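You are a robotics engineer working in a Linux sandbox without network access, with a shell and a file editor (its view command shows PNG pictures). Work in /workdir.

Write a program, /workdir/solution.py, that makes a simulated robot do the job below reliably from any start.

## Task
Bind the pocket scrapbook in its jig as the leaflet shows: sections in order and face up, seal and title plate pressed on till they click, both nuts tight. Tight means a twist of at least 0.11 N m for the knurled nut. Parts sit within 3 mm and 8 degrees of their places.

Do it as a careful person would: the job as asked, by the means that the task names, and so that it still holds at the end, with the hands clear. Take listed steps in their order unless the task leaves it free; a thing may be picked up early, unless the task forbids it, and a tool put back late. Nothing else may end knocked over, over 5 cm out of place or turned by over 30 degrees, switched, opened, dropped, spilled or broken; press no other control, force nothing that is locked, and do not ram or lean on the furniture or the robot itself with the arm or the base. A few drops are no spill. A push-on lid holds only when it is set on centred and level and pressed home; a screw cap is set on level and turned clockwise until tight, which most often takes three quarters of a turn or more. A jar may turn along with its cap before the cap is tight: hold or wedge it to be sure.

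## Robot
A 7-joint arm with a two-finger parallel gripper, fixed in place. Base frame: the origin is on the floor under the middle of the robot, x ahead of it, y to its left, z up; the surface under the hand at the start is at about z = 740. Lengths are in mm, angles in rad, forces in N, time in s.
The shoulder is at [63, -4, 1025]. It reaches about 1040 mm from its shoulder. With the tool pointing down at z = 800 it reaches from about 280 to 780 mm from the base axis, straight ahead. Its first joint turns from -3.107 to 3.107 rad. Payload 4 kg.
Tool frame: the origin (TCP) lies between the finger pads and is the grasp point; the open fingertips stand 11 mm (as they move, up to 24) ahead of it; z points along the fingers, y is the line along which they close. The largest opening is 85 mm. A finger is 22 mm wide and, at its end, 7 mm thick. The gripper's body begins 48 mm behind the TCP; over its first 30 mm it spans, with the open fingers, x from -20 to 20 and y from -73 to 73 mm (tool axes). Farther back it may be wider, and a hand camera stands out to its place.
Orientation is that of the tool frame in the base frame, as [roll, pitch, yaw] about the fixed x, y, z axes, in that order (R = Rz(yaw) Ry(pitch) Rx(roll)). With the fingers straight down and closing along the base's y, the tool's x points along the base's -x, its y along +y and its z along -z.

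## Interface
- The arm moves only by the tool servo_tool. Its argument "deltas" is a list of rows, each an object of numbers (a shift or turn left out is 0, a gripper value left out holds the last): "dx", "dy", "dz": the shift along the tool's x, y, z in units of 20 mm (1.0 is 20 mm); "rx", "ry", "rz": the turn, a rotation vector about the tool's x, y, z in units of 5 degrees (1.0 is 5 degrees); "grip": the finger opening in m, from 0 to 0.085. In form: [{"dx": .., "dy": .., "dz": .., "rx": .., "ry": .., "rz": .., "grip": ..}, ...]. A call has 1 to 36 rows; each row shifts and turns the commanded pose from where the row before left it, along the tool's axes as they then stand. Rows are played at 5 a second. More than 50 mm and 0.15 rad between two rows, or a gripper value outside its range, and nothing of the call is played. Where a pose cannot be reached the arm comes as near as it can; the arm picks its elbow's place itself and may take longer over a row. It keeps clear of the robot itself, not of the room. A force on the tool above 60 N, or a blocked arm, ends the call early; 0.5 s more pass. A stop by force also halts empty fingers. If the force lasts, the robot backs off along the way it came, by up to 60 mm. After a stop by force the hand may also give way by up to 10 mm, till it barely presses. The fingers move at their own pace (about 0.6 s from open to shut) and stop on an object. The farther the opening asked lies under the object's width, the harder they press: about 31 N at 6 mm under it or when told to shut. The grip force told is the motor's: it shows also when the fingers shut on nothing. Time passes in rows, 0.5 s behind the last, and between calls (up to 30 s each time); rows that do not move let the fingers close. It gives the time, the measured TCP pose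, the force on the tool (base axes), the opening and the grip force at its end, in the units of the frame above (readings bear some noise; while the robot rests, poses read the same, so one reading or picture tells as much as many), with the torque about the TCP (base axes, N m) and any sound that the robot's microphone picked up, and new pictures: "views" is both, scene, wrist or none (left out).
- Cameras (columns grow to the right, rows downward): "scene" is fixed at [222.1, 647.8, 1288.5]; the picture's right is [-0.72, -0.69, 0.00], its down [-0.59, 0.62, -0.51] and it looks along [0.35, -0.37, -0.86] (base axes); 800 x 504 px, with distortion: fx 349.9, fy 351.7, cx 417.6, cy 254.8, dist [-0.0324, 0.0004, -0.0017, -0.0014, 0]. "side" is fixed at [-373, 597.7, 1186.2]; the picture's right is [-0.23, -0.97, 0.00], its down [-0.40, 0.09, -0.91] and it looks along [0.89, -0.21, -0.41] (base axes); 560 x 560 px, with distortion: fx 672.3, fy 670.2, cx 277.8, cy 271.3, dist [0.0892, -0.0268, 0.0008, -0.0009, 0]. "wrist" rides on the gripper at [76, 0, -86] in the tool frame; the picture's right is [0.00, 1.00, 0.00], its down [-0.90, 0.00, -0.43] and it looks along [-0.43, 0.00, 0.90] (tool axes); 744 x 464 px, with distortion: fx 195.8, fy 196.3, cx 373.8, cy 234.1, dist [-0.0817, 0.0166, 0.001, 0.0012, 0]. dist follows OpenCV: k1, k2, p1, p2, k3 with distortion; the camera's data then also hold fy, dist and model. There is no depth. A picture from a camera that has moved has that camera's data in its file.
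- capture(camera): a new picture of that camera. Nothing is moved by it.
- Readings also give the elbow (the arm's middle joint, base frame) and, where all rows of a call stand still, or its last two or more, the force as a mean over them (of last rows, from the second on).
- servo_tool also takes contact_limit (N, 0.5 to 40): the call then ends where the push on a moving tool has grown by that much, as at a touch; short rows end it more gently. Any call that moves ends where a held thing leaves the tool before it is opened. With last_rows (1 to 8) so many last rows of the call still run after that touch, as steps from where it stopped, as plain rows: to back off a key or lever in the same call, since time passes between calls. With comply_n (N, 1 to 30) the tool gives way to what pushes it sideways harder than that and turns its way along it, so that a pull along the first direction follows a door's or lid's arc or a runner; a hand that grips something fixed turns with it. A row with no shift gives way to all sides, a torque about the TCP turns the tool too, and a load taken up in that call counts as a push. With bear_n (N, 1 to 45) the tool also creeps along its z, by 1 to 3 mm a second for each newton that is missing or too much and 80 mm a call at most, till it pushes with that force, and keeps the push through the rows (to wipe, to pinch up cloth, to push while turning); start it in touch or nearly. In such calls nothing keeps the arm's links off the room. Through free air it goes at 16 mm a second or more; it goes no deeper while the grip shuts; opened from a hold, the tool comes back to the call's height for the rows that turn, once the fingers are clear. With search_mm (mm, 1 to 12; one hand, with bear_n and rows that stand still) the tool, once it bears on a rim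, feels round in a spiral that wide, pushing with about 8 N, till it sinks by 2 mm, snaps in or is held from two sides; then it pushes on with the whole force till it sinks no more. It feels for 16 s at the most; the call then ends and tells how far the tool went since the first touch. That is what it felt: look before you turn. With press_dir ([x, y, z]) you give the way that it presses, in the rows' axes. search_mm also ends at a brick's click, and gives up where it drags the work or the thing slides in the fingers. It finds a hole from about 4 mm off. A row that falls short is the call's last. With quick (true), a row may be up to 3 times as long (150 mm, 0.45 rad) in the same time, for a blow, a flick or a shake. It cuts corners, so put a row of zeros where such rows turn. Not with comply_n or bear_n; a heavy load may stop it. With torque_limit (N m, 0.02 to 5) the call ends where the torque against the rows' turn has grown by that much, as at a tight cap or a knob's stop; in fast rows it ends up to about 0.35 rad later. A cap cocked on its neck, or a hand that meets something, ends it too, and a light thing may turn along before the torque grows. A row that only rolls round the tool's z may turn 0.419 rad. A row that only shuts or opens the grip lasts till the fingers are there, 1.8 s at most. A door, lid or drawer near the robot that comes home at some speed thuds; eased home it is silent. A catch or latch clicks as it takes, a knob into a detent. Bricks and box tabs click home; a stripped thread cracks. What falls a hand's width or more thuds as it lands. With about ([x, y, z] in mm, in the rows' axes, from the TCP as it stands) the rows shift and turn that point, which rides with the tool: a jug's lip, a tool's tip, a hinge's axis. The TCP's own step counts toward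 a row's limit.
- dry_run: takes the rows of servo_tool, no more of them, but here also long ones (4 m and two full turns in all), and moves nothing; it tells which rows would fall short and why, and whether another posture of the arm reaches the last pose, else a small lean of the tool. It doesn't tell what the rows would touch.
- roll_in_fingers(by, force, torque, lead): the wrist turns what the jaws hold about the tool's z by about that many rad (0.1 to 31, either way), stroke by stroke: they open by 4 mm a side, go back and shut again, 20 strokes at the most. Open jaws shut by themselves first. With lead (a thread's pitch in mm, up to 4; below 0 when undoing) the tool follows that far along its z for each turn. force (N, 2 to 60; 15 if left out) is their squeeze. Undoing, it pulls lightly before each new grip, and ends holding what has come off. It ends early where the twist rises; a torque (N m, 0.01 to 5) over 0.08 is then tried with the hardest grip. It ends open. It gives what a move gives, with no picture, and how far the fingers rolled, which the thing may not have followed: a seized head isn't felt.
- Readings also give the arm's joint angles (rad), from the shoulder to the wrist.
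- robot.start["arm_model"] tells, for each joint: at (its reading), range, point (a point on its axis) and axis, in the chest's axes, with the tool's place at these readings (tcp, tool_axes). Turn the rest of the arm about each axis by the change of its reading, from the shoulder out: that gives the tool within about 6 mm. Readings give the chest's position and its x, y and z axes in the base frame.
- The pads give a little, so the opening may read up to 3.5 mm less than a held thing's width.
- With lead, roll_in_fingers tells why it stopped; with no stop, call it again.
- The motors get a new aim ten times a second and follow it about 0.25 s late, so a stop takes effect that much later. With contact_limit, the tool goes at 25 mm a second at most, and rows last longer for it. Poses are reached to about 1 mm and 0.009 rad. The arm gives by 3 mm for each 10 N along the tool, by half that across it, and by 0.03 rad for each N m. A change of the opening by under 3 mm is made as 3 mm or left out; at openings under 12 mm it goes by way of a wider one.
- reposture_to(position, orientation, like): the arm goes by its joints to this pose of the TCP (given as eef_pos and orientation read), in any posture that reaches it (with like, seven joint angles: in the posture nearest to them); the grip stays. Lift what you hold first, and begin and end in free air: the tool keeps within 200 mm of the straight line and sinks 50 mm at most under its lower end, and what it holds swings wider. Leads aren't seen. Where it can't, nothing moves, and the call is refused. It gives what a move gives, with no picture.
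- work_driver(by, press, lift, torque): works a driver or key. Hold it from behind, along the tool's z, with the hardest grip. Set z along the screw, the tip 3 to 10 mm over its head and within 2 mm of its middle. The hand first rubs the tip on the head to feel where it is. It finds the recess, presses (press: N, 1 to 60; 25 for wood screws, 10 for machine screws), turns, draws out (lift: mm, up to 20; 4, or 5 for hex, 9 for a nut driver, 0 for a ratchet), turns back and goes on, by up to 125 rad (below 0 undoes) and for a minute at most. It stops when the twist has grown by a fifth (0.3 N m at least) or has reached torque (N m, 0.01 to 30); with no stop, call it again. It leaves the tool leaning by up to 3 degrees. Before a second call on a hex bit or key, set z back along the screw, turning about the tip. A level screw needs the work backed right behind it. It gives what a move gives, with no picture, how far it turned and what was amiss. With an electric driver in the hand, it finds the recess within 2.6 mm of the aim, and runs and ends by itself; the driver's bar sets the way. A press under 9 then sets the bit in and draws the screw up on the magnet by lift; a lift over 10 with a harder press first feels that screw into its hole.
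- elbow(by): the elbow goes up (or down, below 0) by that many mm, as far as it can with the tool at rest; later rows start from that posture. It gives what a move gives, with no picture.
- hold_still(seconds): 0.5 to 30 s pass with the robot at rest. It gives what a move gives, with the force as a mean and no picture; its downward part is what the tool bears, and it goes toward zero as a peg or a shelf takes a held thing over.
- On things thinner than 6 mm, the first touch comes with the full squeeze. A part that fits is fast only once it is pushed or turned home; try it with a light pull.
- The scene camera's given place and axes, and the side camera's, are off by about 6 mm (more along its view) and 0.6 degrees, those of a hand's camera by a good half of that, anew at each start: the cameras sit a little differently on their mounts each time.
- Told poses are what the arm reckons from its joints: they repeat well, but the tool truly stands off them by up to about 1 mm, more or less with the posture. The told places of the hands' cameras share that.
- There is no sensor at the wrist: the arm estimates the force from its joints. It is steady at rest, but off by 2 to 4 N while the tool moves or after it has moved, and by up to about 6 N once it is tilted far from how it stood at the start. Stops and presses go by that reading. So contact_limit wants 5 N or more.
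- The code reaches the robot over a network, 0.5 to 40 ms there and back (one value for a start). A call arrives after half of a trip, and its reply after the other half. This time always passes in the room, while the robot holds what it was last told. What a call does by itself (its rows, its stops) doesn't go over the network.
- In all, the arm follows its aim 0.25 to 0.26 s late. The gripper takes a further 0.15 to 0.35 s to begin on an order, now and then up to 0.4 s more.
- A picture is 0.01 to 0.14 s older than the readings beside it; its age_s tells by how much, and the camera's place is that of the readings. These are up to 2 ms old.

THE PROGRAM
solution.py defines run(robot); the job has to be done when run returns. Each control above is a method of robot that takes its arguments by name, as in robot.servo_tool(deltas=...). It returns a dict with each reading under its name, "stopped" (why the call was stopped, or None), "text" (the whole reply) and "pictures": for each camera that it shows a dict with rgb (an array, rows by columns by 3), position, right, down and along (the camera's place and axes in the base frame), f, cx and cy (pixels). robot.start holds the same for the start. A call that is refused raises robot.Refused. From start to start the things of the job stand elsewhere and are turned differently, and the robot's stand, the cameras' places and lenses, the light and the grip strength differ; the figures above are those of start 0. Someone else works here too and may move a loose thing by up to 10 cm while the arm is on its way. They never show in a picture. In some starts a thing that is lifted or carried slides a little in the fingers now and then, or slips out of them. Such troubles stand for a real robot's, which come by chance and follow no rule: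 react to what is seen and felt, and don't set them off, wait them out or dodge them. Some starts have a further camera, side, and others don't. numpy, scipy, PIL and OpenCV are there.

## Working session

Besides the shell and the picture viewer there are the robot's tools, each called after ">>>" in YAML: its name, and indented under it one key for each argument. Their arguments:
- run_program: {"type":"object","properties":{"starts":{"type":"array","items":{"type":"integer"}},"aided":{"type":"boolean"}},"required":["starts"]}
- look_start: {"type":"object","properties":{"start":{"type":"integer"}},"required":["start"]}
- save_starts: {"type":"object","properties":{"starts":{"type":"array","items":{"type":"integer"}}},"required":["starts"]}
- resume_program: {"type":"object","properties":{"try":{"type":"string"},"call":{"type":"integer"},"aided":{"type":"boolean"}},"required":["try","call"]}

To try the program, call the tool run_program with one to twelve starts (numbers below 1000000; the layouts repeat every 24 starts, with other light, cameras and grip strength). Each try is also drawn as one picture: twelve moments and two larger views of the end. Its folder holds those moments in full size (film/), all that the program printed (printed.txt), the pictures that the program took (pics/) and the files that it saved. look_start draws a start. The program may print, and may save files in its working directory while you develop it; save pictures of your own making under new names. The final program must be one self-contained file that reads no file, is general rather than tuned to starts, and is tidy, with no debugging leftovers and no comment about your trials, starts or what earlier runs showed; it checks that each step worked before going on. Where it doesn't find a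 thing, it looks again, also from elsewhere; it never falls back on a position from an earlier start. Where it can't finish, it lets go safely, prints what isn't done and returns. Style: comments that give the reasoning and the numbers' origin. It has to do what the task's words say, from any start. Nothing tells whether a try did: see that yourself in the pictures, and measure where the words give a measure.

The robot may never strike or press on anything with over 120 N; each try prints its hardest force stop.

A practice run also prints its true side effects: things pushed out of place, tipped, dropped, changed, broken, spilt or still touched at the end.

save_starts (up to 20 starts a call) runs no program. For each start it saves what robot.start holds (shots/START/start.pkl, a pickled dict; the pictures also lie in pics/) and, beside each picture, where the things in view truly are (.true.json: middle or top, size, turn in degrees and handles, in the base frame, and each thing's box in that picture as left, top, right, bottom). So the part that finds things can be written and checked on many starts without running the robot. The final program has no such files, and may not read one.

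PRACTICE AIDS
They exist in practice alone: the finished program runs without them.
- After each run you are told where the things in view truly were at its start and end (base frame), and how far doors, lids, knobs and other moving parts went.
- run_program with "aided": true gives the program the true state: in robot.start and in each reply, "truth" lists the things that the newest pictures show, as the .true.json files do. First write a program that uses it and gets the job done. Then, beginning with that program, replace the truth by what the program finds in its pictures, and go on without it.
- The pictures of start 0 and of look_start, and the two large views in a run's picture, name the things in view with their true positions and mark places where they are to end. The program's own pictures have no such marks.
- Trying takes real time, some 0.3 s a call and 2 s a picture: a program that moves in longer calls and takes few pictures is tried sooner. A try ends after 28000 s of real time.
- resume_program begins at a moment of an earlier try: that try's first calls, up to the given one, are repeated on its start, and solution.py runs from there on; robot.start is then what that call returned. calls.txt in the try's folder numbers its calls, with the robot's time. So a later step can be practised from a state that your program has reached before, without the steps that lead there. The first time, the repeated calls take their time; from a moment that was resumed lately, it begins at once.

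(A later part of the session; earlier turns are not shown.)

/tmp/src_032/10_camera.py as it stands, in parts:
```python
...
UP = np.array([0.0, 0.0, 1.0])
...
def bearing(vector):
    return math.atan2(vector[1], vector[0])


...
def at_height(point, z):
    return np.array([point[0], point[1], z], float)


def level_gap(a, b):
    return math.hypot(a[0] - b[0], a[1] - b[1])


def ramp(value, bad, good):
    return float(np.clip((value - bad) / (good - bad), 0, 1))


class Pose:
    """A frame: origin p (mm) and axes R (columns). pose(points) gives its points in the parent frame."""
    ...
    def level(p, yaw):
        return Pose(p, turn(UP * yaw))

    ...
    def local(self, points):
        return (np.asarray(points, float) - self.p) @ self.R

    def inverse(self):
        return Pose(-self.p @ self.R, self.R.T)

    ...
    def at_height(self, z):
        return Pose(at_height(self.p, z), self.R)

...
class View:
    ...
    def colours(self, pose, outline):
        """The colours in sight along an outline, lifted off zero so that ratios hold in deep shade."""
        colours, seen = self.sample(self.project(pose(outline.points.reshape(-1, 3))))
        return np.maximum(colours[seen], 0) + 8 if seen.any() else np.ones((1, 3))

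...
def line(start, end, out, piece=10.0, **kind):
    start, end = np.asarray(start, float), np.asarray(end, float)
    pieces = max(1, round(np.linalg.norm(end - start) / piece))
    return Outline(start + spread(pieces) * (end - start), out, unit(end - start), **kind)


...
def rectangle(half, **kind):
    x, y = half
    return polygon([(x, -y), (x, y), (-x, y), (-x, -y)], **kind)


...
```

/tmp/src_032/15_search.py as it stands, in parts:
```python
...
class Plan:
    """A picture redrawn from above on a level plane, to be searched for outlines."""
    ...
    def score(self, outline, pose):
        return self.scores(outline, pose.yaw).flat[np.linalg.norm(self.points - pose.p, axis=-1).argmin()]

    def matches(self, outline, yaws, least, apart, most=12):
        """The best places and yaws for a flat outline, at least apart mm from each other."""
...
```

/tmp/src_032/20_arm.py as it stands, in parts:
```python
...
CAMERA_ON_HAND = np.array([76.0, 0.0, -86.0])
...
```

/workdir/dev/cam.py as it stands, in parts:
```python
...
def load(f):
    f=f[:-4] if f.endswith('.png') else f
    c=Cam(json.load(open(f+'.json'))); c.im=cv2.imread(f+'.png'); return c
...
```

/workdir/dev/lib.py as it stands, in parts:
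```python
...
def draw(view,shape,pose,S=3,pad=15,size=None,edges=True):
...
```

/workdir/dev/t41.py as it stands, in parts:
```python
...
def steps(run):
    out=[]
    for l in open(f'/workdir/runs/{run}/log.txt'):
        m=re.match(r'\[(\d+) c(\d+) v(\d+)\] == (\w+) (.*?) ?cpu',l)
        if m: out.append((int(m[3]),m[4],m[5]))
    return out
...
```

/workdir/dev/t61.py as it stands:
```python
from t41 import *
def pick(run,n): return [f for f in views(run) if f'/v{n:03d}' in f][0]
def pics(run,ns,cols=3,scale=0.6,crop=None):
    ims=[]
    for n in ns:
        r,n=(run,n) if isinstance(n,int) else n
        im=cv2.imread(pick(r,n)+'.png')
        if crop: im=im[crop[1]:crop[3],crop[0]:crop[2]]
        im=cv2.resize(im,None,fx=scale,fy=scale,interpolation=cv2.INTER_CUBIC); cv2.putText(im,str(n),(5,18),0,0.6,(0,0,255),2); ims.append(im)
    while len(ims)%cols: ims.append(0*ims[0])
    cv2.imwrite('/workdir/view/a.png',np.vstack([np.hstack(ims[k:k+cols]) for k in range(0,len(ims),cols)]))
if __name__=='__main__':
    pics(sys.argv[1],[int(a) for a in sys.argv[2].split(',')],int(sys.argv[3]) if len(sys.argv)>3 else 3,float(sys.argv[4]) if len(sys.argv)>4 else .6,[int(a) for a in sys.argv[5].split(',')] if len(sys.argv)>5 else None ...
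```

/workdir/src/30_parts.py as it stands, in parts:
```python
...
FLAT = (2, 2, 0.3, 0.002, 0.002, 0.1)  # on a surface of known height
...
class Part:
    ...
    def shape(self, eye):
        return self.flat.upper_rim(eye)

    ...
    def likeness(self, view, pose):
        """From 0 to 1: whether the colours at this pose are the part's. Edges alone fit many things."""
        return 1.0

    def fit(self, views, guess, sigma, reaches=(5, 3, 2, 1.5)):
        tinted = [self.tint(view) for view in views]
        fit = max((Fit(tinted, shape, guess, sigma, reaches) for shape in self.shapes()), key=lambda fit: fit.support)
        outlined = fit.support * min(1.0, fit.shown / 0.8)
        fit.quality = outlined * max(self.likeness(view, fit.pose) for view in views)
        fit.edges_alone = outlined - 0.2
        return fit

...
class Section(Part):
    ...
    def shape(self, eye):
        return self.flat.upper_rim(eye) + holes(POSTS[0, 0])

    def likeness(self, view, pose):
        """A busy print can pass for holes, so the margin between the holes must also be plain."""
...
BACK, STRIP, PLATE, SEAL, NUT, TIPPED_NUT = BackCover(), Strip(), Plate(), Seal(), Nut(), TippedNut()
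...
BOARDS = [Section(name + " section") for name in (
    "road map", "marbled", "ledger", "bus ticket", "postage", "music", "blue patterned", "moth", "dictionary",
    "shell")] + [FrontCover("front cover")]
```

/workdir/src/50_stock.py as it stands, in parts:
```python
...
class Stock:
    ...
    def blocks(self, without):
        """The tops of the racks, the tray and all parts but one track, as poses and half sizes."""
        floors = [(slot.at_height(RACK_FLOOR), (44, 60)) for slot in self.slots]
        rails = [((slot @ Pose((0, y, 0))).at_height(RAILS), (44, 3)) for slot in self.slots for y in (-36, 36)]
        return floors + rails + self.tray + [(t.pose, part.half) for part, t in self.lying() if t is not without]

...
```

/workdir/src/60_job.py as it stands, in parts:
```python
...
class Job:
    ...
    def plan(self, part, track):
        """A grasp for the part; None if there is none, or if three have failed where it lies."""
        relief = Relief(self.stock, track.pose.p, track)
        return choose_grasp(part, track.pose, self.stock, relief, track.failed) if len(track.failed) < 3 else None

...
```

View /workdir/view/a.png

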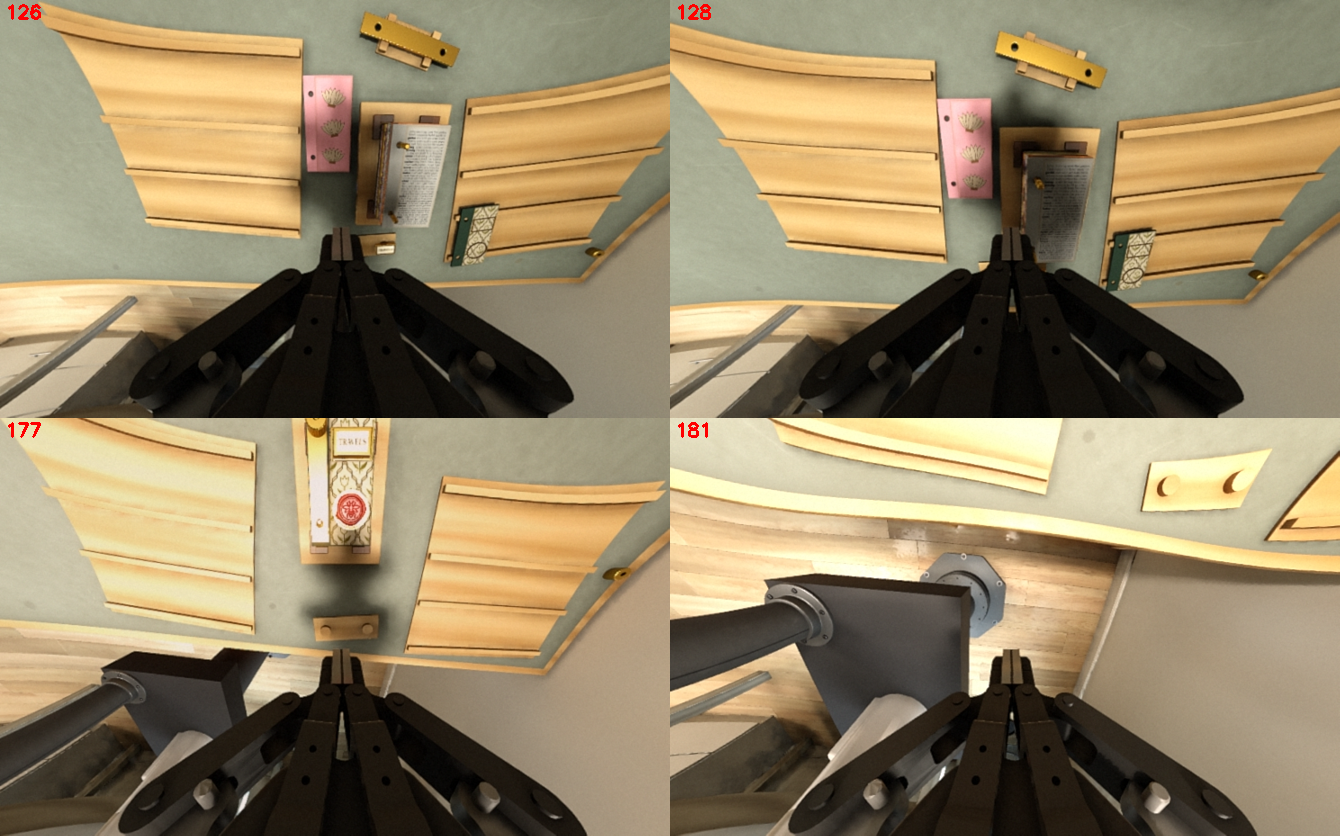

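```bash
cd /workdir/dev; cat > st.py <<'E'
from t61 import *
import pickle
_PARTS={p.name:p for p in [v for v in list(globals().values()) if isinstance(v,Part)]+BOARDS}
G=globals()
def state(run,call=None):
    fs=sorted(glob.glob(f'/workdir/runs/{run}/state*.pkl'),key=lambda f:int(f.split('state')[-1][:-4]))
    f=[f for f in fs if call is None or int(f.split('state')[-1][:-4])<=call][-1]
    class U(pickle.Unpickler):
        def persistent_load(self,n): return G[n[2:]] if n[:2]=='C:' else None if n in('ROBOT','REPLY') else [] if n=='VIEWS' else _PARTS[n]
    return U(open(f,'rb')).load()
def PP(p,ref):
    q=ref.inverse()@p; return f"({q.p[0]:.1f},{q.p[1]:.1f},{p.p[2]:.1f} y{math.degrees(q.yaw):.1f} t{math.degrees(q.tilt):.1f})"
def overlay(job,v,z=743,half=(400,230),step=0.6,at=(0,0)):
    lay=job.stock.layout; c=(lay@Pose((*at,0))).at_height(z); rgb,_,_=v.plan(c,half,step); im=np.ascontiguousarray(rgb[::-1,:,::-1].clip(0,255).astype(np.uint8))
    def px(p): q=c.local(p); return (int(round((q[0]+half[0])/step)),int(round((half[1]-q[1])/step)))
    for pose,h in job.stock.blocks(None):
        if abs(pose.p[2]-z)<1:
            pts=[px(pose((a*h[0],b*h[1],0))) for a,b in((1,1),(1,-1),(-1,-1),(-1,1))]; cv2.polylines(im,[np.array(pts)],True,(255,0,0),1)
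    return im
E
python - <<'E'
from st import *
j=state('033_start186'); print([PP(s,j.stock.layout) for s in j.stock.slots])
a=overlay(j,lv(pick('033_start186',126),None),half=(200,180),at=(-180,0))
j=state('033_start175'); b=overlay(j,lv(pick('033_start175',177),None),half=(200,180),at=(230,-30))
cv2.imwrite('/workdir/view/a.png',np.hstack([a,b]))
E
```

```text
['(203.5,49.0,756.0 y5.7 t0.0)', '(-150.1,87.4,755.5 y-6.2 t0.0)', '(290.5,60.8,755.7 y5.7 t0.0)', '(-249.9,-44.6,755.8 y-4.2 t0.0)', '(116.3,37.2,755.4 y9.7 t0.0)', '(-325.5,102.6,755.7 y-6.1 t0.0)', '(309.6,-77.7,755.0 y5.7 t0.0)', '(222.7,-89.4,755.3 y5.7 t0.0)', '(135.5,-101.2,754.7 y5.7 t0.0)', '(-237.9,94.8,755.3 y-3.9 t0.0)', '(-162.1,-52.0,756.0 y-4.2 t0.0)', '(-337.6,-36.8,756.2 y-4.2 t0.0)']
```

View /workdir/view/a.png

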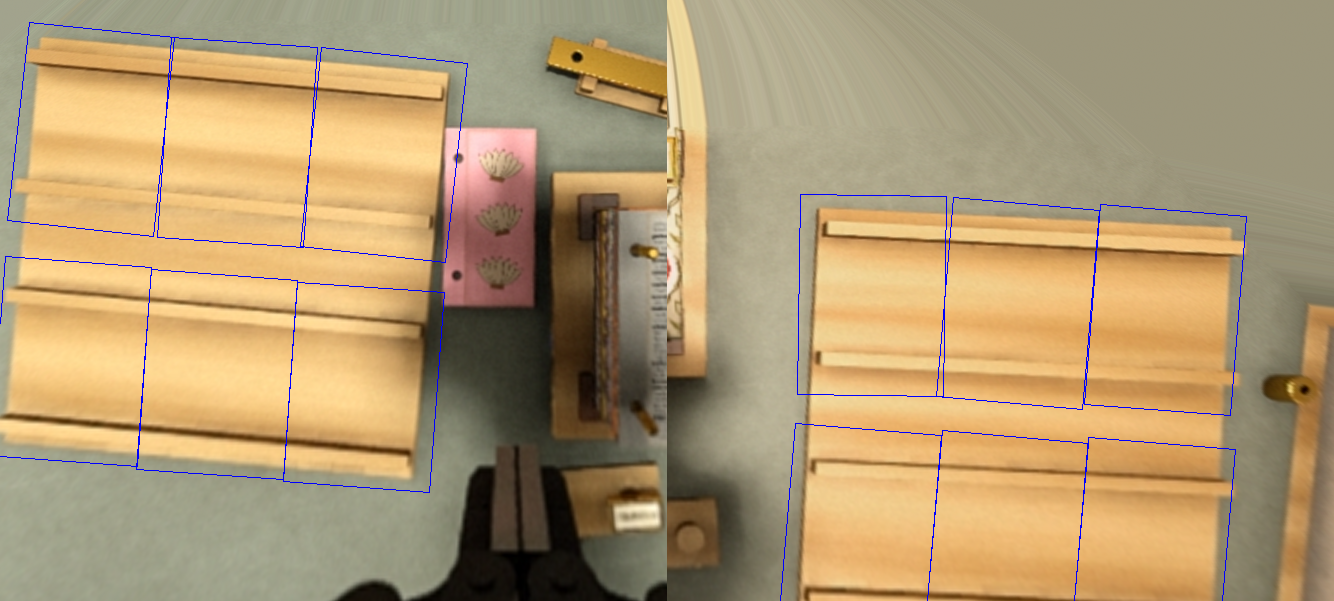

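```bash
cd /workdir; for s in 173 178 179; do echo "--- $s"; awk '/== lay_back/{f=1} /== survey/{f=0} f' runs/033_start$s/log.txt | grep -vE "note|at a touch" | cut -c1-175 | head -34; done
```

```text
--- 173
[37 c18 v8] == lay_back_cover cpu 7
[43 c23 v10]   bookfit 2 [ 0.13 -0.  ] 0.1 sup 0.87 shown 0.97
[69 c32 v14]   locate q 0.77 (16.9,163.9,758.0 y-91.9 t14.8) from (17.3,164.0,758.5 y-92.6 t12.5)
[70 c33 v14]  grasp back cover (16.9,163.9,758.0 y-91.9 t14.8) side 180 lean [-0. 20.] roll 31 cover 37.8 open 85 at [-23.   0.] doubt 2.6
[76 c36 v14]   grip 65 74.7 [0.3, -0.4, 0.3]
[76 c37 v15]   hold MOVED [-0.46 -1.6   0.74] [-0.26 -0.6   0.42] sup 0.73 0.77 op 74.7
[83 c40 v16]   bookfit 1 [ 0.41 -1.55] -0.3 sup 0.71 shown 0.7
[83 c40 v16]   elbow -0.89
[90 c45 v17]   hold [-0.46 -1.6   0.74] [-0.26 -0.6   0.42] sup 0.73 0.79 op 74.7
[90 c45 v17]   bookfit 1 [ 0.44 -0.18] -0.3 sup 0.94 shown 0.39
[92 c47 v17]   feel lay_back_cover True above goal 13.3 side [-0.55  0.23] F [-1.7, -1.5, 1.3]
[94 c50 v18]   hold [-0.46 -1.6   0.74] [-0.26 -0.6   0.42] sup 0.79 0.84 op 74.7
[94 c50 v18]   bookfit 1 [ 0.35 -0.35] -0.3 sup 0.94 shown 0.39
[100 c55 v18]   feel lay_back_cover True above goal 13.2 side [0.65 0.53] F [-1.6, -0.6, 1.5]
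[103 c58 v19]   hold MOVED [-0.46 -1.6   0.74] [-0.26 -0.6   0.42] sup 0.78 0.82 op 74.7
[103 c58 v19]   bookfit 1 [ 0.32 -0.39] -0.2 sup 0.97 shown 0.38
[104 c59 v19]   offer [0.77 0.   0.  ] (-16.0,1.4,806.7 y179.8 t20.5) goal (-16.1,1.5,799.0 y179.7 t20.6)
[105 c60 v19]   feel lay_back_cover True above goal 13.3 side [0.48 0.4 ] F [-1.7, -1.5, 2.3]
[108 c63 v20]   hold MOVED [-0.46 -1.6   0.74] [-0.26 -0.6   0.42] sup 0.8 0.82 op 74.7
[108 c63 v20]   bookfit 1 [ 0.44 -0.3 ] -0.3 sup 0.93 shown 0.41
[110 c65 v20]   offer [-0.77  0.    0.  ] (-17.3,1.7,806.9 y179.7 t20.6) goal (-17.6,1.5,799.0 y179.7 t20.6)
[111 c66 v20]   feel lay_back_cover True above goal 13.4 side [0.82 1.07] F [-0.9, -1.5, 0.6]
[114 c69 v21]   hold MOVED [ 0.91 -0.56  2.53] [-0.1   1.06  0.06] sup 0.28 0.85 op 74.7
[114 c69 v21]   bookfit 1 [ 0.5  -0.07] -0.3 sup 0.95 shown 0.34
[121 c75 v21]   offer [0.   0.77 0.  ] (-18.7,1.8,805.8 y-179.9 t19.1) goal (-19.3,1.3,796.7 y-180.0 t18.9)
[122 c76 v21]   feel lay_back_cover True above goal 14.3 side [0.97 0.11] F [0.1, -0.7, 2.5]
[124 c79 v22]   hold [ 0.91 -0.56  2.53] [-0.1   1.06  0.06] sup 0.75 0.86 op 74.4
[124 c79 v22]   bookfit 1 [ 0.43 -0.39] -0.4 sup 0.94 shown 0.38
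[128 c82 v22]   offer [ 0.   -0.77  0.  ] (-19.4,-0.3,804.3 y179.8 t18.9) goal (-19.3,-0.3,796.7 y-180.0 t18.9)
[129 c83 v22]   feel lay_back_cover True above goal 13.3 side [ 0.1  -0.45] F [-1.1, -0.8, 1.2]
[130 c84 v22] SETBACK the back cover doesn't go between the brackets
[130 c84 v22]  recover NoneType (-19.6,-0.0,815.8 y179.8 t18.9) 74.4
[138 c89 v22]   feel put_down True above goal 6.4 side [ 0.71 -0.27] F [-0.2, 0.8, 2.0]
[140 c91 v22]  SET ASIDE at (16.9,163.9,758.0 y-91.9 t14.8)
--- 178
[37 c17 v8] == lay_back_cover cpu 7
[44 c22 v10]   bookfit 2 [-0.12 -0.  ] 0.0 sup 0.87 shown 0.94
[63 c30 v13]   locate q 0.89 (-384.2,-54.4,743.6 y-169.4 t0.2) from (-384.2,-54.5,743.7 y-169.4 t0.4)
[64 c31 v13]  grasp back cover (-384.2,-54.4,743.6 y-169.4 t0.2) side 180 lean [ -0. -15.] roll -100 cover 37.1 open 85 at [-16.  -0.] doubt 2.4
[69 c34 v13]   grip 65 74.4 [-1.8, -1.8, 1.6]
[69 c35 v14]   hold [-0.03  1.35 -0.27] [0.3  0.09 0.09] sup 0.92 0.92 op 74.4
[79 c42 v15]   bookfit 1 [-0.14  0.58] 0.0 sup 0.89 shown 0.53
[83 c45 v16]   hold MOVED [ 5.98 -0.08 -0.24] [0.78 0.24 0.49] sup 0.28 0.52 op 74.0
[83 c45 v16]   bookfit 1 [-0.11  0.21] 0.2 sup 0.7 shown 0.44
[88 c49 v16]   feel lay_back_cover True above goal 12.6 side [0.11 0.39] F [-0.3, -0.5, 0.6]
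[91 c52 v17]   hold MOVED [6.39 0.   2.98] [ 0.69  0.19 -0.08] sup 0.4 0.55 op 74.0
[91 c52 v17]   bookfit 1 [-0.28  0.47] -0.0 sup 0.71 shown 0.39
[96 c56 v17]   feel lay_back_cover True above goal 16.0 side [-0.12  0.04] F [-0.5, -0.2, 1.1]
[98 c59 v18]   hold MOVED [6.35 0.05 5.39] [0.69 0.47 0.52] sup 0.41 0.6 op 74.0
[98 c59 v18]   bookfit 1 [0.37 0.19] 0.2 sup 0.68 shown 0.39
[105 c65 v18]   offer [0.77 0.   0.  ] (-25.9,1.9,806.4 y179.4 t15.8) goal (-25.9,0.6,794.3 y179.7 t15.5)
[106 c66 v18]   feel lay_back_cover True above goal 17.4 side [0.67 1.16] F [-1.4, 0.3, 0.4]
[109 c69 v19]   hold [6.35 0.05 5.39] [0.69 0.47 0.52] sup 0.48 0.58 op 74.0
[109 c69 v19]   bookfit 1 [-0.21 -0.16] -1.0 sup 0.7 shown 0.38
[116 c75 v19]   offer [-0.77  0.    0.  ] (-26.8,1.7,805.7 y179.8 t15.7) goal (-27.4,0.6,794.3 y179.7 t15.5)
[117 c76 v19]   feel lay_back_cover True above goal 17.5 side [1.06 0.68] F [0.0, 0.9, 0.8]
[120 c79 v20]   hold [6.35 0.05 5.39] [0.69 0.47 0.52] sup 0.55 0.59 op 74.0
[120 c79 v20]   bookfit 1 [0.12 0.09] -0.4 sup 0.67 shown 0.38
[127 c85 v20]   offer [0.   0.77 0.  ] (-26.3,2.6,805.7 y179.4 t15.3) goal (-26.6,1.4,794.3 y179.7 t15.5)
[128 c86 v20]   feel lay_back_cover True above goal 17.6 side [1.07 0.78] F [-1.5, -0.4, 1.4]
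[131 c89 v21]   hold [6.35 0.05 5.39] [0.69 0.47 0.52] sup 0.52 0.61 op 74.0
[131 c89 v21]   bookfit 1 [-0.33  0.3 ] -0.3 sup 0.7 shown 0.39
[138 c95 v21]   offer [ 0.   -0.77  0.  ] (-26.2,0.9,805.6 y179.5 t15.7) goal (-26.6,-0.2,794.3 y179.7 t15.5)
[139 c96 v21]   feel lay_back_cover True above goal 17.4 side [1.06 0.67] F [-1.0, -0.7, 1.3]
[140 c97 v21] SETBACK the back cover doesn't go between the brackets
[140 c97 v21]  recover NoneType (-26.1,1.7,817.4 y179.5 t15.7) 74.0
[152 c104 v21]   feel put_down True above goal 11.7 side [0.1  0.75] F [-2.1, -0.5, -1.6]
[154 c106 v21]  SET ASIDE at (-384.2,-54.4,743.6 y-169.4 t0.2)
[162 c113 v23]   bookfit 2 [-0.07  0.05] 0.0 sup 0.87 shown 0.94
--- 179
[36 c17 v8] == lay_back_cover cpu 7
[42 c22 v10]   bookfit 2 [0.21 0.07] 0.1 sup 0.87 shown 0.94
[60 c28 v13]   locate q 0.82 (-116.1,-184.9,754.4 y153.3 t0.1) from (-116.2,-185.0,755.0 y153.4 t0.6)
[61 c29 v13]  grasp back cover (-116.1,-184.9,754.4 y153.3 t0.1) side 180 lean [0. 0.] roll -79 cover 35.0 open 85 at [-19.   0.] doubt 1.9
[66 c32 v13]   grip 65 74.5 [-0.8, -1.0, 2.2]
[66 c33 v14]   hold [-0.   -0.55  0.17] [-0.27 -0.17  0.09] sup 0.87 0.87 op 74.5
[74 c36 v15]   bookfit 1 [-0.23  1.77] -0.2 sup 0.76 shown 0.36
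[74 c36 v15]   elbow -0.52
[79 c39 v16]   hold [-0.   -0.55  0.17] [-0.27 -0.17  0.09] sup 0.88 0.89 op 74.5
[79 c39 v16]   bookfit 1 [0.17 0.03] -0.2 sup 0.75 shown 0.51
[82 c41 v16]   feel lay_back_cover True above goal 11.0 side [ 0.53 -0.41] F [-0.1, -1.2, 1.8]
[85 c44 v17]   hold MOVED [-0.   -0.55  0.17] [-0.27 -0.17  0.09] sup 0.85 0.85 op 74.5
[85 c44 v17]   bookfit 1 [0.37 0.04] -0.1 sup 0.74 shown 0.51
[88 c46 v17]   feel lay_back_cover True above goal 11.3 side [ 0.63 -0.01] F [0.9, -0.9, 2.5]
[90 c49 v18]   hold MOVED [-0.   -0.55  0.17] [-0.27 -0.17  0.09] sup 0.85 0.85 op 74.5
[90 c49 v18]   bookfit 1 [ 0.09 -0.09] -0.3 sup 0.77 shown 0.51
[97 c55 v18]   offer [0.77 0.   0.  ] (-18.4,1.1,808.0 y179.9 t0.4) goal (-17.9,0.4,800.3 y-180.0 t0.3)
[98 c56 v18]   feel lay_back_cover True above goal 11.9 side [0.56 0.4 ] F [-0.8, -1.1, 2.0]
[101 c59 v19]   hold MOVED [-0.   -0.55  0.17] [-0.27 -0.17  0.09] sup 0.86 0.87 op 74.5
[101 c59 v19]   bookfit 1 [ 0.02 -0.07] -0.1 sup 0.79 shown 0.48
[102 c60 v19]   offer [-0.77  0.    0.  ] (-19.4,0.5,808.8 y-180.0 t0.3) goal (-19.4,0.4,800.3 y-180.0 t0.3)
[103 c61 v19]   feel lay_back_cover True above goal 12.2 side [0.2  0.87] F [0.2, -1.3, 1.4]
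[106 c64 v20]   hold MOVED [-0.   -0.55  0.17] [-0.27 -0.17  0.09] sup 0.84 0.85 op 74.5
[106 c64 v20]   bookfit 1 [0.15 0.07] -0.2 sup 0.8 shown 0.46
[107 c65 v20]   offer [0.   0.77 0.  ] (-18.9,1.4,808.2 y-179.9 t0.3) goal (-18.7,1.2,800.3 y-180.0 t0.3)
[108 c66 v20]   feel lay_back_cover True above goal 11.9 side [0.21 1.12] F [0.1, 0.8, 1.9]
[111 c69 v21]   hold MOVED [-0.   -0.55  0.17] [-0.27 -0.17  0.09] sup 0.84 0.85 op 74.5
[111 c69 v21]   bookfit 1 [-0.19  0.02] -0.3 sup 0.74 shown 0.51
[112 c70 v21]   offer [ 0.   -0.77  0.  ] (-18.8,-0.3,808.4 y179.8 t0.4) goal (-18.7,-0.3,800.3 y-180.0 t0.3)
[114 c71 v21]   feel lay_back_cover True above goal 10.7 side [0.44 0.36] F [0.6, -1.5, 0.3]
[114 c72 v21] SETBACK the back cover doesn't go between the brackets
[114 c72 v21]  recover NoneType (-18.5,-0.6,817.2 y179.8 t0.4) 74.5
[120 c75 v21]   feel put_down True above goal 5.4 side [0.21 0.55] F [0.5, -0.9, 2.1]
[123 c77 v21]  SET ASIDE at (-127.3,89.3,743.0 y0.0 t0.0)
```

```bash
cd /workdir; grep -B4 -A4 "passed its limit" runs/033_start178/log.txt | cut -c1-220; awk '/== press_on title/{f=1} /== press_on seal/{f=0} f' runs/033_start191/log.txt | cut -c1-150 | head -24;  awk '/== press_on seal/{f=1} /== thread brass/{f=0} f' runs/033_start173/log.txt | cut -c1-150
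```

```text
[692 c540 v164]   SEAL close-up (0.1,-0.3,815.0 y-2.0 t0.0)
[698 c543 v164]   feel touch True above goal 4.4 side [0.22 0.26] F [-1.0, -0.8, 1.5]
[698 c543 v164]  TOUCH 0.4
[699 c544 v164]   bear 12 (10.0,-22.2,838.0 y89.4 t0.1) [-3.9, -2.3, 12.1] False
[700 c545 v164] STOP stopped in row 3: the force on the tool passed its limit at 60 N (the readings are from after the stop); the c (9.3,-22.5,838.0 y89.4 t0.3) [-1.9, 0.0, 3.5] 0.0
[700 c545 v164] HEARD ['heard: snap'] [-1.9, 0.0, 3.5]
[700 c545 v164]   bear 24 (9.3,-22.5,838.0 y89.4 t0.3) [-1.9, 0.0, 3.5] True
[701 c546 v164] == thread brass strip cpu 72
[704 c550 v166]   bookfit 2 [-0.1  -0.14] 1.1 sup 0.76 shown 0.97
[498 c380 v127] == press_on title plate cpu 56
[503 c384 v129]   bookfit 2 [-0.47 -0.66] 0.0 sup 0.78 shown 0.92
[505 c386 v130]   note title plate []
[512 c388 v131]   note title plate []
[515 c390 v132]   note title plate []
[515 c390 v132]   elbow 0.38
[521 c393 v133]   note title plate []
[524 c395 v134]   note title plate [('(62.4,-171.5,756.0 y-4.0 t0.0)', 0.82)]
[528 c397 v135]   note title plate [('(59.6,-173.2,745.0 y-4.7 t0.0)', 0.89)]
[531 c399 v136]   note title plate [('(59.6,-173.2,745.0 y-4.7 t0.0)', 0.89)]
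[536 c401 v137]   note title plate [('(59.6,-173.2,745.0 y-4.7 t0.0)', 0.89)]
[541 c403 v138]   note title plate []
[546 c405 v139]   note title plate []
[551 c407 v140]   note title plate [('(59.6,-173.2,745.0 y-4.7 t0.0)', 0.89)]
[556 c409 v141]   note title plate []
[561 c411 v142]   note title plate []
[565 c413 v143]   note title plate []
[570 c415 v144]   note title plate []
[573 c417 v145]   note title plate []
[576 c419 v146]   note title plate [('(62.7,-171.4,756.0 y-3.8 t0.0)', 0.95)]
[579 c421 v147]   note title plate [('(62.7,-171.4,756.0 y-3.8 t0.0)', 0.95)]
[582 c423 v148]   note title plate [('(62.7,-171.4,756.0 y-3.8 t0.0)', 0.95)]
[586 c425 v149]   note title plate []
[589 c427 v150]   note title plate []
[649 c512 v154] == press_on seal cpu 70
[653 c517 v156]   bookfit 2 [-0.1   0.13] -0.0 sup 0.75 shown 0.92
[655 c519 v157]   note seal [('(-77.1,-157.3,758.0 y-5.2 t0.0)', 0.72)]
[656 c521 v158]   locate q 0.68 (-76.5,-158.1,758.0 y-27.3 t0.0) from (-76.5,-158.1,758.0 y-29.9 t0.0)
[658 c522 v158]  grasp seal (-76.5,-158.1,758.0 y-5.2 t0.0) side 0 lean [0. 0.] roll -51 cover 6.5 open 38 at [0. 0.] doubt 5.6
[662 c526 v158]   reach_down True (-76.5,-158.1,758.0 y-5.2 t0.0) over goal -0.3
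[663 c527 v158]   grip 18 27.8 [0.6, 0.0, 1.6]
[663 c528 v159]   hold [-0.07  0.   -0.4 ] [0.02 0.17 0.01] seen [ 0.27  1.06 -0.42] sup 0.71 0.63 op 27.8
[664 c530 v160]   bookfit 1 [1.09 1.14] -1.1 sup 0.58 shown 0.44
[671 c532 v161]   hold [-0.07  0.   -0.4 ] [0.02 0.17 0.01] seen [ 0.27  1.06 -0.42] sup 0.65 0.65 op 27.8
[671 c532 v161]   bookfit 1 [ 1.77 -0.74] -0.0 sup 0.68 shown 0.54
[678 c538 v161]   offer (0, 0, 0) (10.5,-23.2,838.8 y-0.0 t0.4) goal (10.4,-23.0,832.8 y-0.0 t0.2)
[680 c539 v161]   feel press_on True above goal 7.1 side [0.27 0.02] F [-0.7, -0.8, 2.5]
[686 c543 v162]   SEAL close-up (-0.3,-0.1,815.0 y-8.0 t0.0)
[693 c546 v162]   feel align_seal False above goal 0.2 side [0.23 0.04] F [0.8, -0.4, 1.9]
[699 c551 v162]   feel align_seal False above goal -0.1 side [-0.02 -0.08] F [-0.1, -1.1, 1.5]
[705 c555 v163]   SEAL close-up (-0.1,1.0,815.0 y8.0 t0.0)
[712 c558 v163]   feel align_seal False above goal 0.4 side [0.07 0.07] F [0.4, -1.0, 2.4]
[717 c562 v163]   feel align_seal False above goal 0.5 side [0.08 0.22] F [-0.4, -1.5, 2.3]
[723 c566 v164]   SEAL close-up (-0.7,1.2,815.0 y4.0 t0.0)
[729 c569 v164]   feel touch True above goal 4.4 side [0.48 0.22] F [-1.1, -0.2, 2.4]
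[729 c569 v164]  TOUCH 0.4
[731 c570 v164]   bear 12 (11.6,-22.6,838.2 y90.0 t0.1) [-2.7, -1.7, 11.1] False
[732 c571 v164] HEARD ['heard: snap'] [-4.5, -7.3, 25.1]
[732 c571 v164]   bear 24 (11.2,-22.9,837.9 y90.0 t0.2) [-4.5, -7.3, 25.1] True
```

```bash
cd /workdir/dev; python - <<'E'
from st import *
ims=[]
for run,n in (('033_start173',161),('033_start173',162),('033_start173',163),('033_start168',147),('033_start172',155)):
    v=lv(pick(run,n),None); yaw=bearing(v.tool.R[:,0])-math.pi/2; p=Pose.level(at_height(v.tool(CAMERA_ON_HAND),815),yaw)
    rgb,_,_=v.plan(p,(17,17),0.14); im=rgb[::-1,:,::-1].clip(0,255); im=(255*(im/255)**.7).astype(np.uint8).copy(); cv2.line(im,(121,0),(121,242),(0,255,255),1); ims.append(im)
top=np.hstack(ims)
def held(run,n):
    d=[json.loads(l) for l in open(f'/workdir/runs/{run}/data.jsonl')]; d=[x for x in d if x['view'][1:4]==f'{n:03d}' and x['kind']=='held'][0]
    v=lv(pick(run,n),None); im=draw(v,BACK.shape,Pose(d['p'],d['R']),size=(400,300)); o=np.zeros((300,405,3),np.uint8); o[:im.shape[0],:im.shape[1]]=im[:300,:405]; return o
mid=np.hstack([held('033_start178',15),held('033_start178',17),held('033_start173',16)])
bot=np.hstack([cv2.resize(cv2.imread(pick('033_start191',n)+'.png')[60:330,190:554],(405,300)) for n in (129,130,145)])
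cv2.imwrite('/workdir/view/a.png',np.vstack([top,mid,bot]))
E
```

```text
(no output)
```

View /workdir/view/a.png

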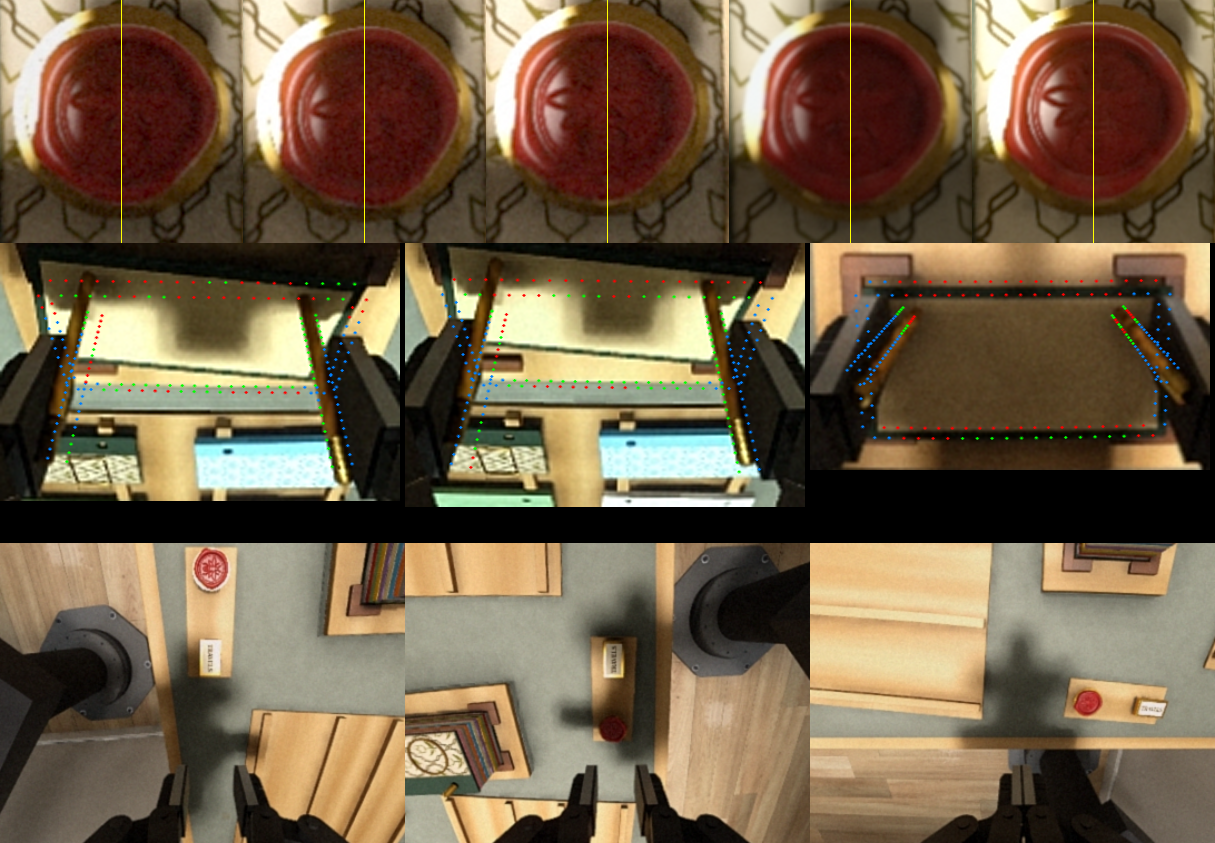

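```bash
cd /workdir/dev; python - <<'E'
from st import *
run='033_start191'; j=state(run,381); lay=j.stock.layout
print([(PP(t.pose,lay),t.quality) for t in j.stock.others[PLATE]])
for n in (129,130,131,132):
    v=lv(pick(run,n),None); true=(lay@Pose.level((62.7,-171.4,0),math.radians(-3.8))).at_height(756)
    f=PLATE.fit([v],true,FLAT); print(n,PP(f.pose,lay),round(f.support,2),round(f.shown,2),round(PLATE.likeness(v,f.pose),2),round(f.quality,2))
    pl=Plan(v,true.p,130,.9); print('   ',round(pl.score(PLATE.flat,true),2),[PP(g,lay) for g in pl.matches(PLATE.flat,PLATE.yaws,.3,9)][:3])
    paper, rim = (v.colours(f.pose, rectangle(half)) for half in ((11, 5), (14.2, 8.2))); print('   ',np.median(paper,0),np.percentile(rim,[30,70],axis=0).ravel())
E
awk '/== survey/{f=1} /== thread road/{f=0} f' ../runs/033_start191/log.txt | grep "note title"
```

```text
[('(62.4,-171.5,756.0 y-4.0 t0.0)', np.float64(0.8172676854868581))]
129 (62.2,-170.8,755.9 y-4.7 t0.0) 0.69 1.0 0.3 0.21
    0.53 ['(67.8,-213.4,756.0 y177.1 t0.0)', '(94.6,-213.4,756.0 y177.1 t0.0)', '(122.5,-130.6,756.0 y171.1 t0.0)']
    [238.85 225.21 194.72] [225.72 203.49 146.85 245.27 230.22 196.65]
130 (62.8,-171.9,755.9 y-6.4 t0.0) 0.69 1.0 0.36 0.25
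    0.6 ['(62.7,-172.7,756.0 y177.1 t0.0)', '(14.3,-135.8,756.0 y87.1 t0.0)', '(42.9,-47.3,756.0 y93.1 t0.0)']
    [171.84 148.61 116.98] [115.26  84.51  35.22 247.72 223.53 173.52]
131 (60.3,-171.3,756.0 y-5.9 t0.0) 0.58 1.0 0.21 0.12
    0.58 ['(64.0,-172.7,756.0 y177.1 t0.0)', '(43.5,-48.0,756.0 y87.1 t0.0)', '(-8.5,-213.5,756.0 y-176.9 t0.0)']
    [182.55 162.67 131.22] [149.34 126.64  74.33 245.57 213.74 138.5 ]
132 (62.3,-171.0,755.9 y-5.0 t0.0) 0.8 1.0 1.0 0.8
    0.45 ['(32.9,-257.3,756.0 y87.1 t0.0)', '(36.5,-67.7,756.0 y-176.9 t0.0)', '(25.1,-67.7,756.0 y177.1 t0.0)']
    [261.45 260.37 246.92] [254.51 234.7  193.32 263.44 256.44 228.49]
```

```bash
cd /workdir/dev; cat > t90.py <<'E'
from st import *
import os
def lk(pc):
    def likeness(view,pose):
        paper, rim = (view.colours(pose, rectangle(half)) for half in ((11, 5), (14.2, 8.2)))
        lettering = view.colours(pose, line((-9, 0, 0), (9, 0, 0), UP, piece=4))
        whiter = np.median(paper[:, 2] / paper[:, 0]) - np.percentile(rim[:, 2] / rim[:, 0], pc)
        burnt_out = ramp(np.percentile(rim[:, 1], 60), 220, 250)
        return max(ramp(whiter, 0.0, 0.1), burnt_out) * ramp(lettering.mean() / np.median(paper.mean(-1)), 1.05, 0.9)
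    return likeness
Q={70:[],50:[],35:[]}; F={k:[] for k in Q}
for r in sorted(glob.glob('/workdir/runs/03[23]_start*')):
    run=os.path.basename(r); D=[json.loads(l) for l in open(r+'/data.jsonl')]; M=[d for d in D if d['part']=='title plate' and d['kind']=='measure']
    if not M: continue
    true=Pose(M[0]['p'],M[0]['R']); st=steps(run); a=[v for v,k,n in st if n=='title plate'][0]; b=int(M[1]['view'][1:4])
    sv_=[int(d['view'][1:4]) for d in D if d['part']=='title plate' and d['kind']=='note'][:1]
    for n in sv_+list(range(a+2,min(b,a+9)+1)):
        v=lv(pick(run,n),None)
        if level_gap(v.camera.p,true.p)>170: continue
        pl=Plan(v,true.p,130,.9); fits=[PLATE.fit([v],g,FLAT) for g in [true]+pl.matches(PLATE.flat,PLATE.yaws,.3,9)]
        for pc in Q:
            L=lk(pc); q=[(f.support*min(1,f.shown/.8)*L(v,f.pose),level_gap(f.pose.p,true.p)) for f in fits]
            Q[pc].append(max([x for x,d in q if d<4]+[0])); F[pc].append(max([x for x,d in q if d>12]+[0]))
for pc in Q: print(pc,len(Q[pc]),'true',np.sort(Q[pc])[:12],'false',np.sort(F[pc])[-8:])
E
python t90.py
```

```text
70 65 true [0.02 0.23 0.24 0.38 0.5  0.51 0.57 0.6  0.6  0.6  0.63 0.65] false [0.4  0.47 0.48 0.51 0.53 0.55 0.57 0.64]
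50 65 true [0.51 0.57 0.58 0.59 0.59 0.6  0.6  0.6  0.63 0.65 0.65 0.66] false [0.51 0.53 0.55 0.57 0.57 0.58 0.58 0.64]
35 65 true [0.51 0.58 0.59 0.59 0.6  0.6  0.6  0.63 0.65 0.65 0.66 0.66] false [0.57 0.58 0.59 0.64 0.64 0.64 0.64 0.75]
```

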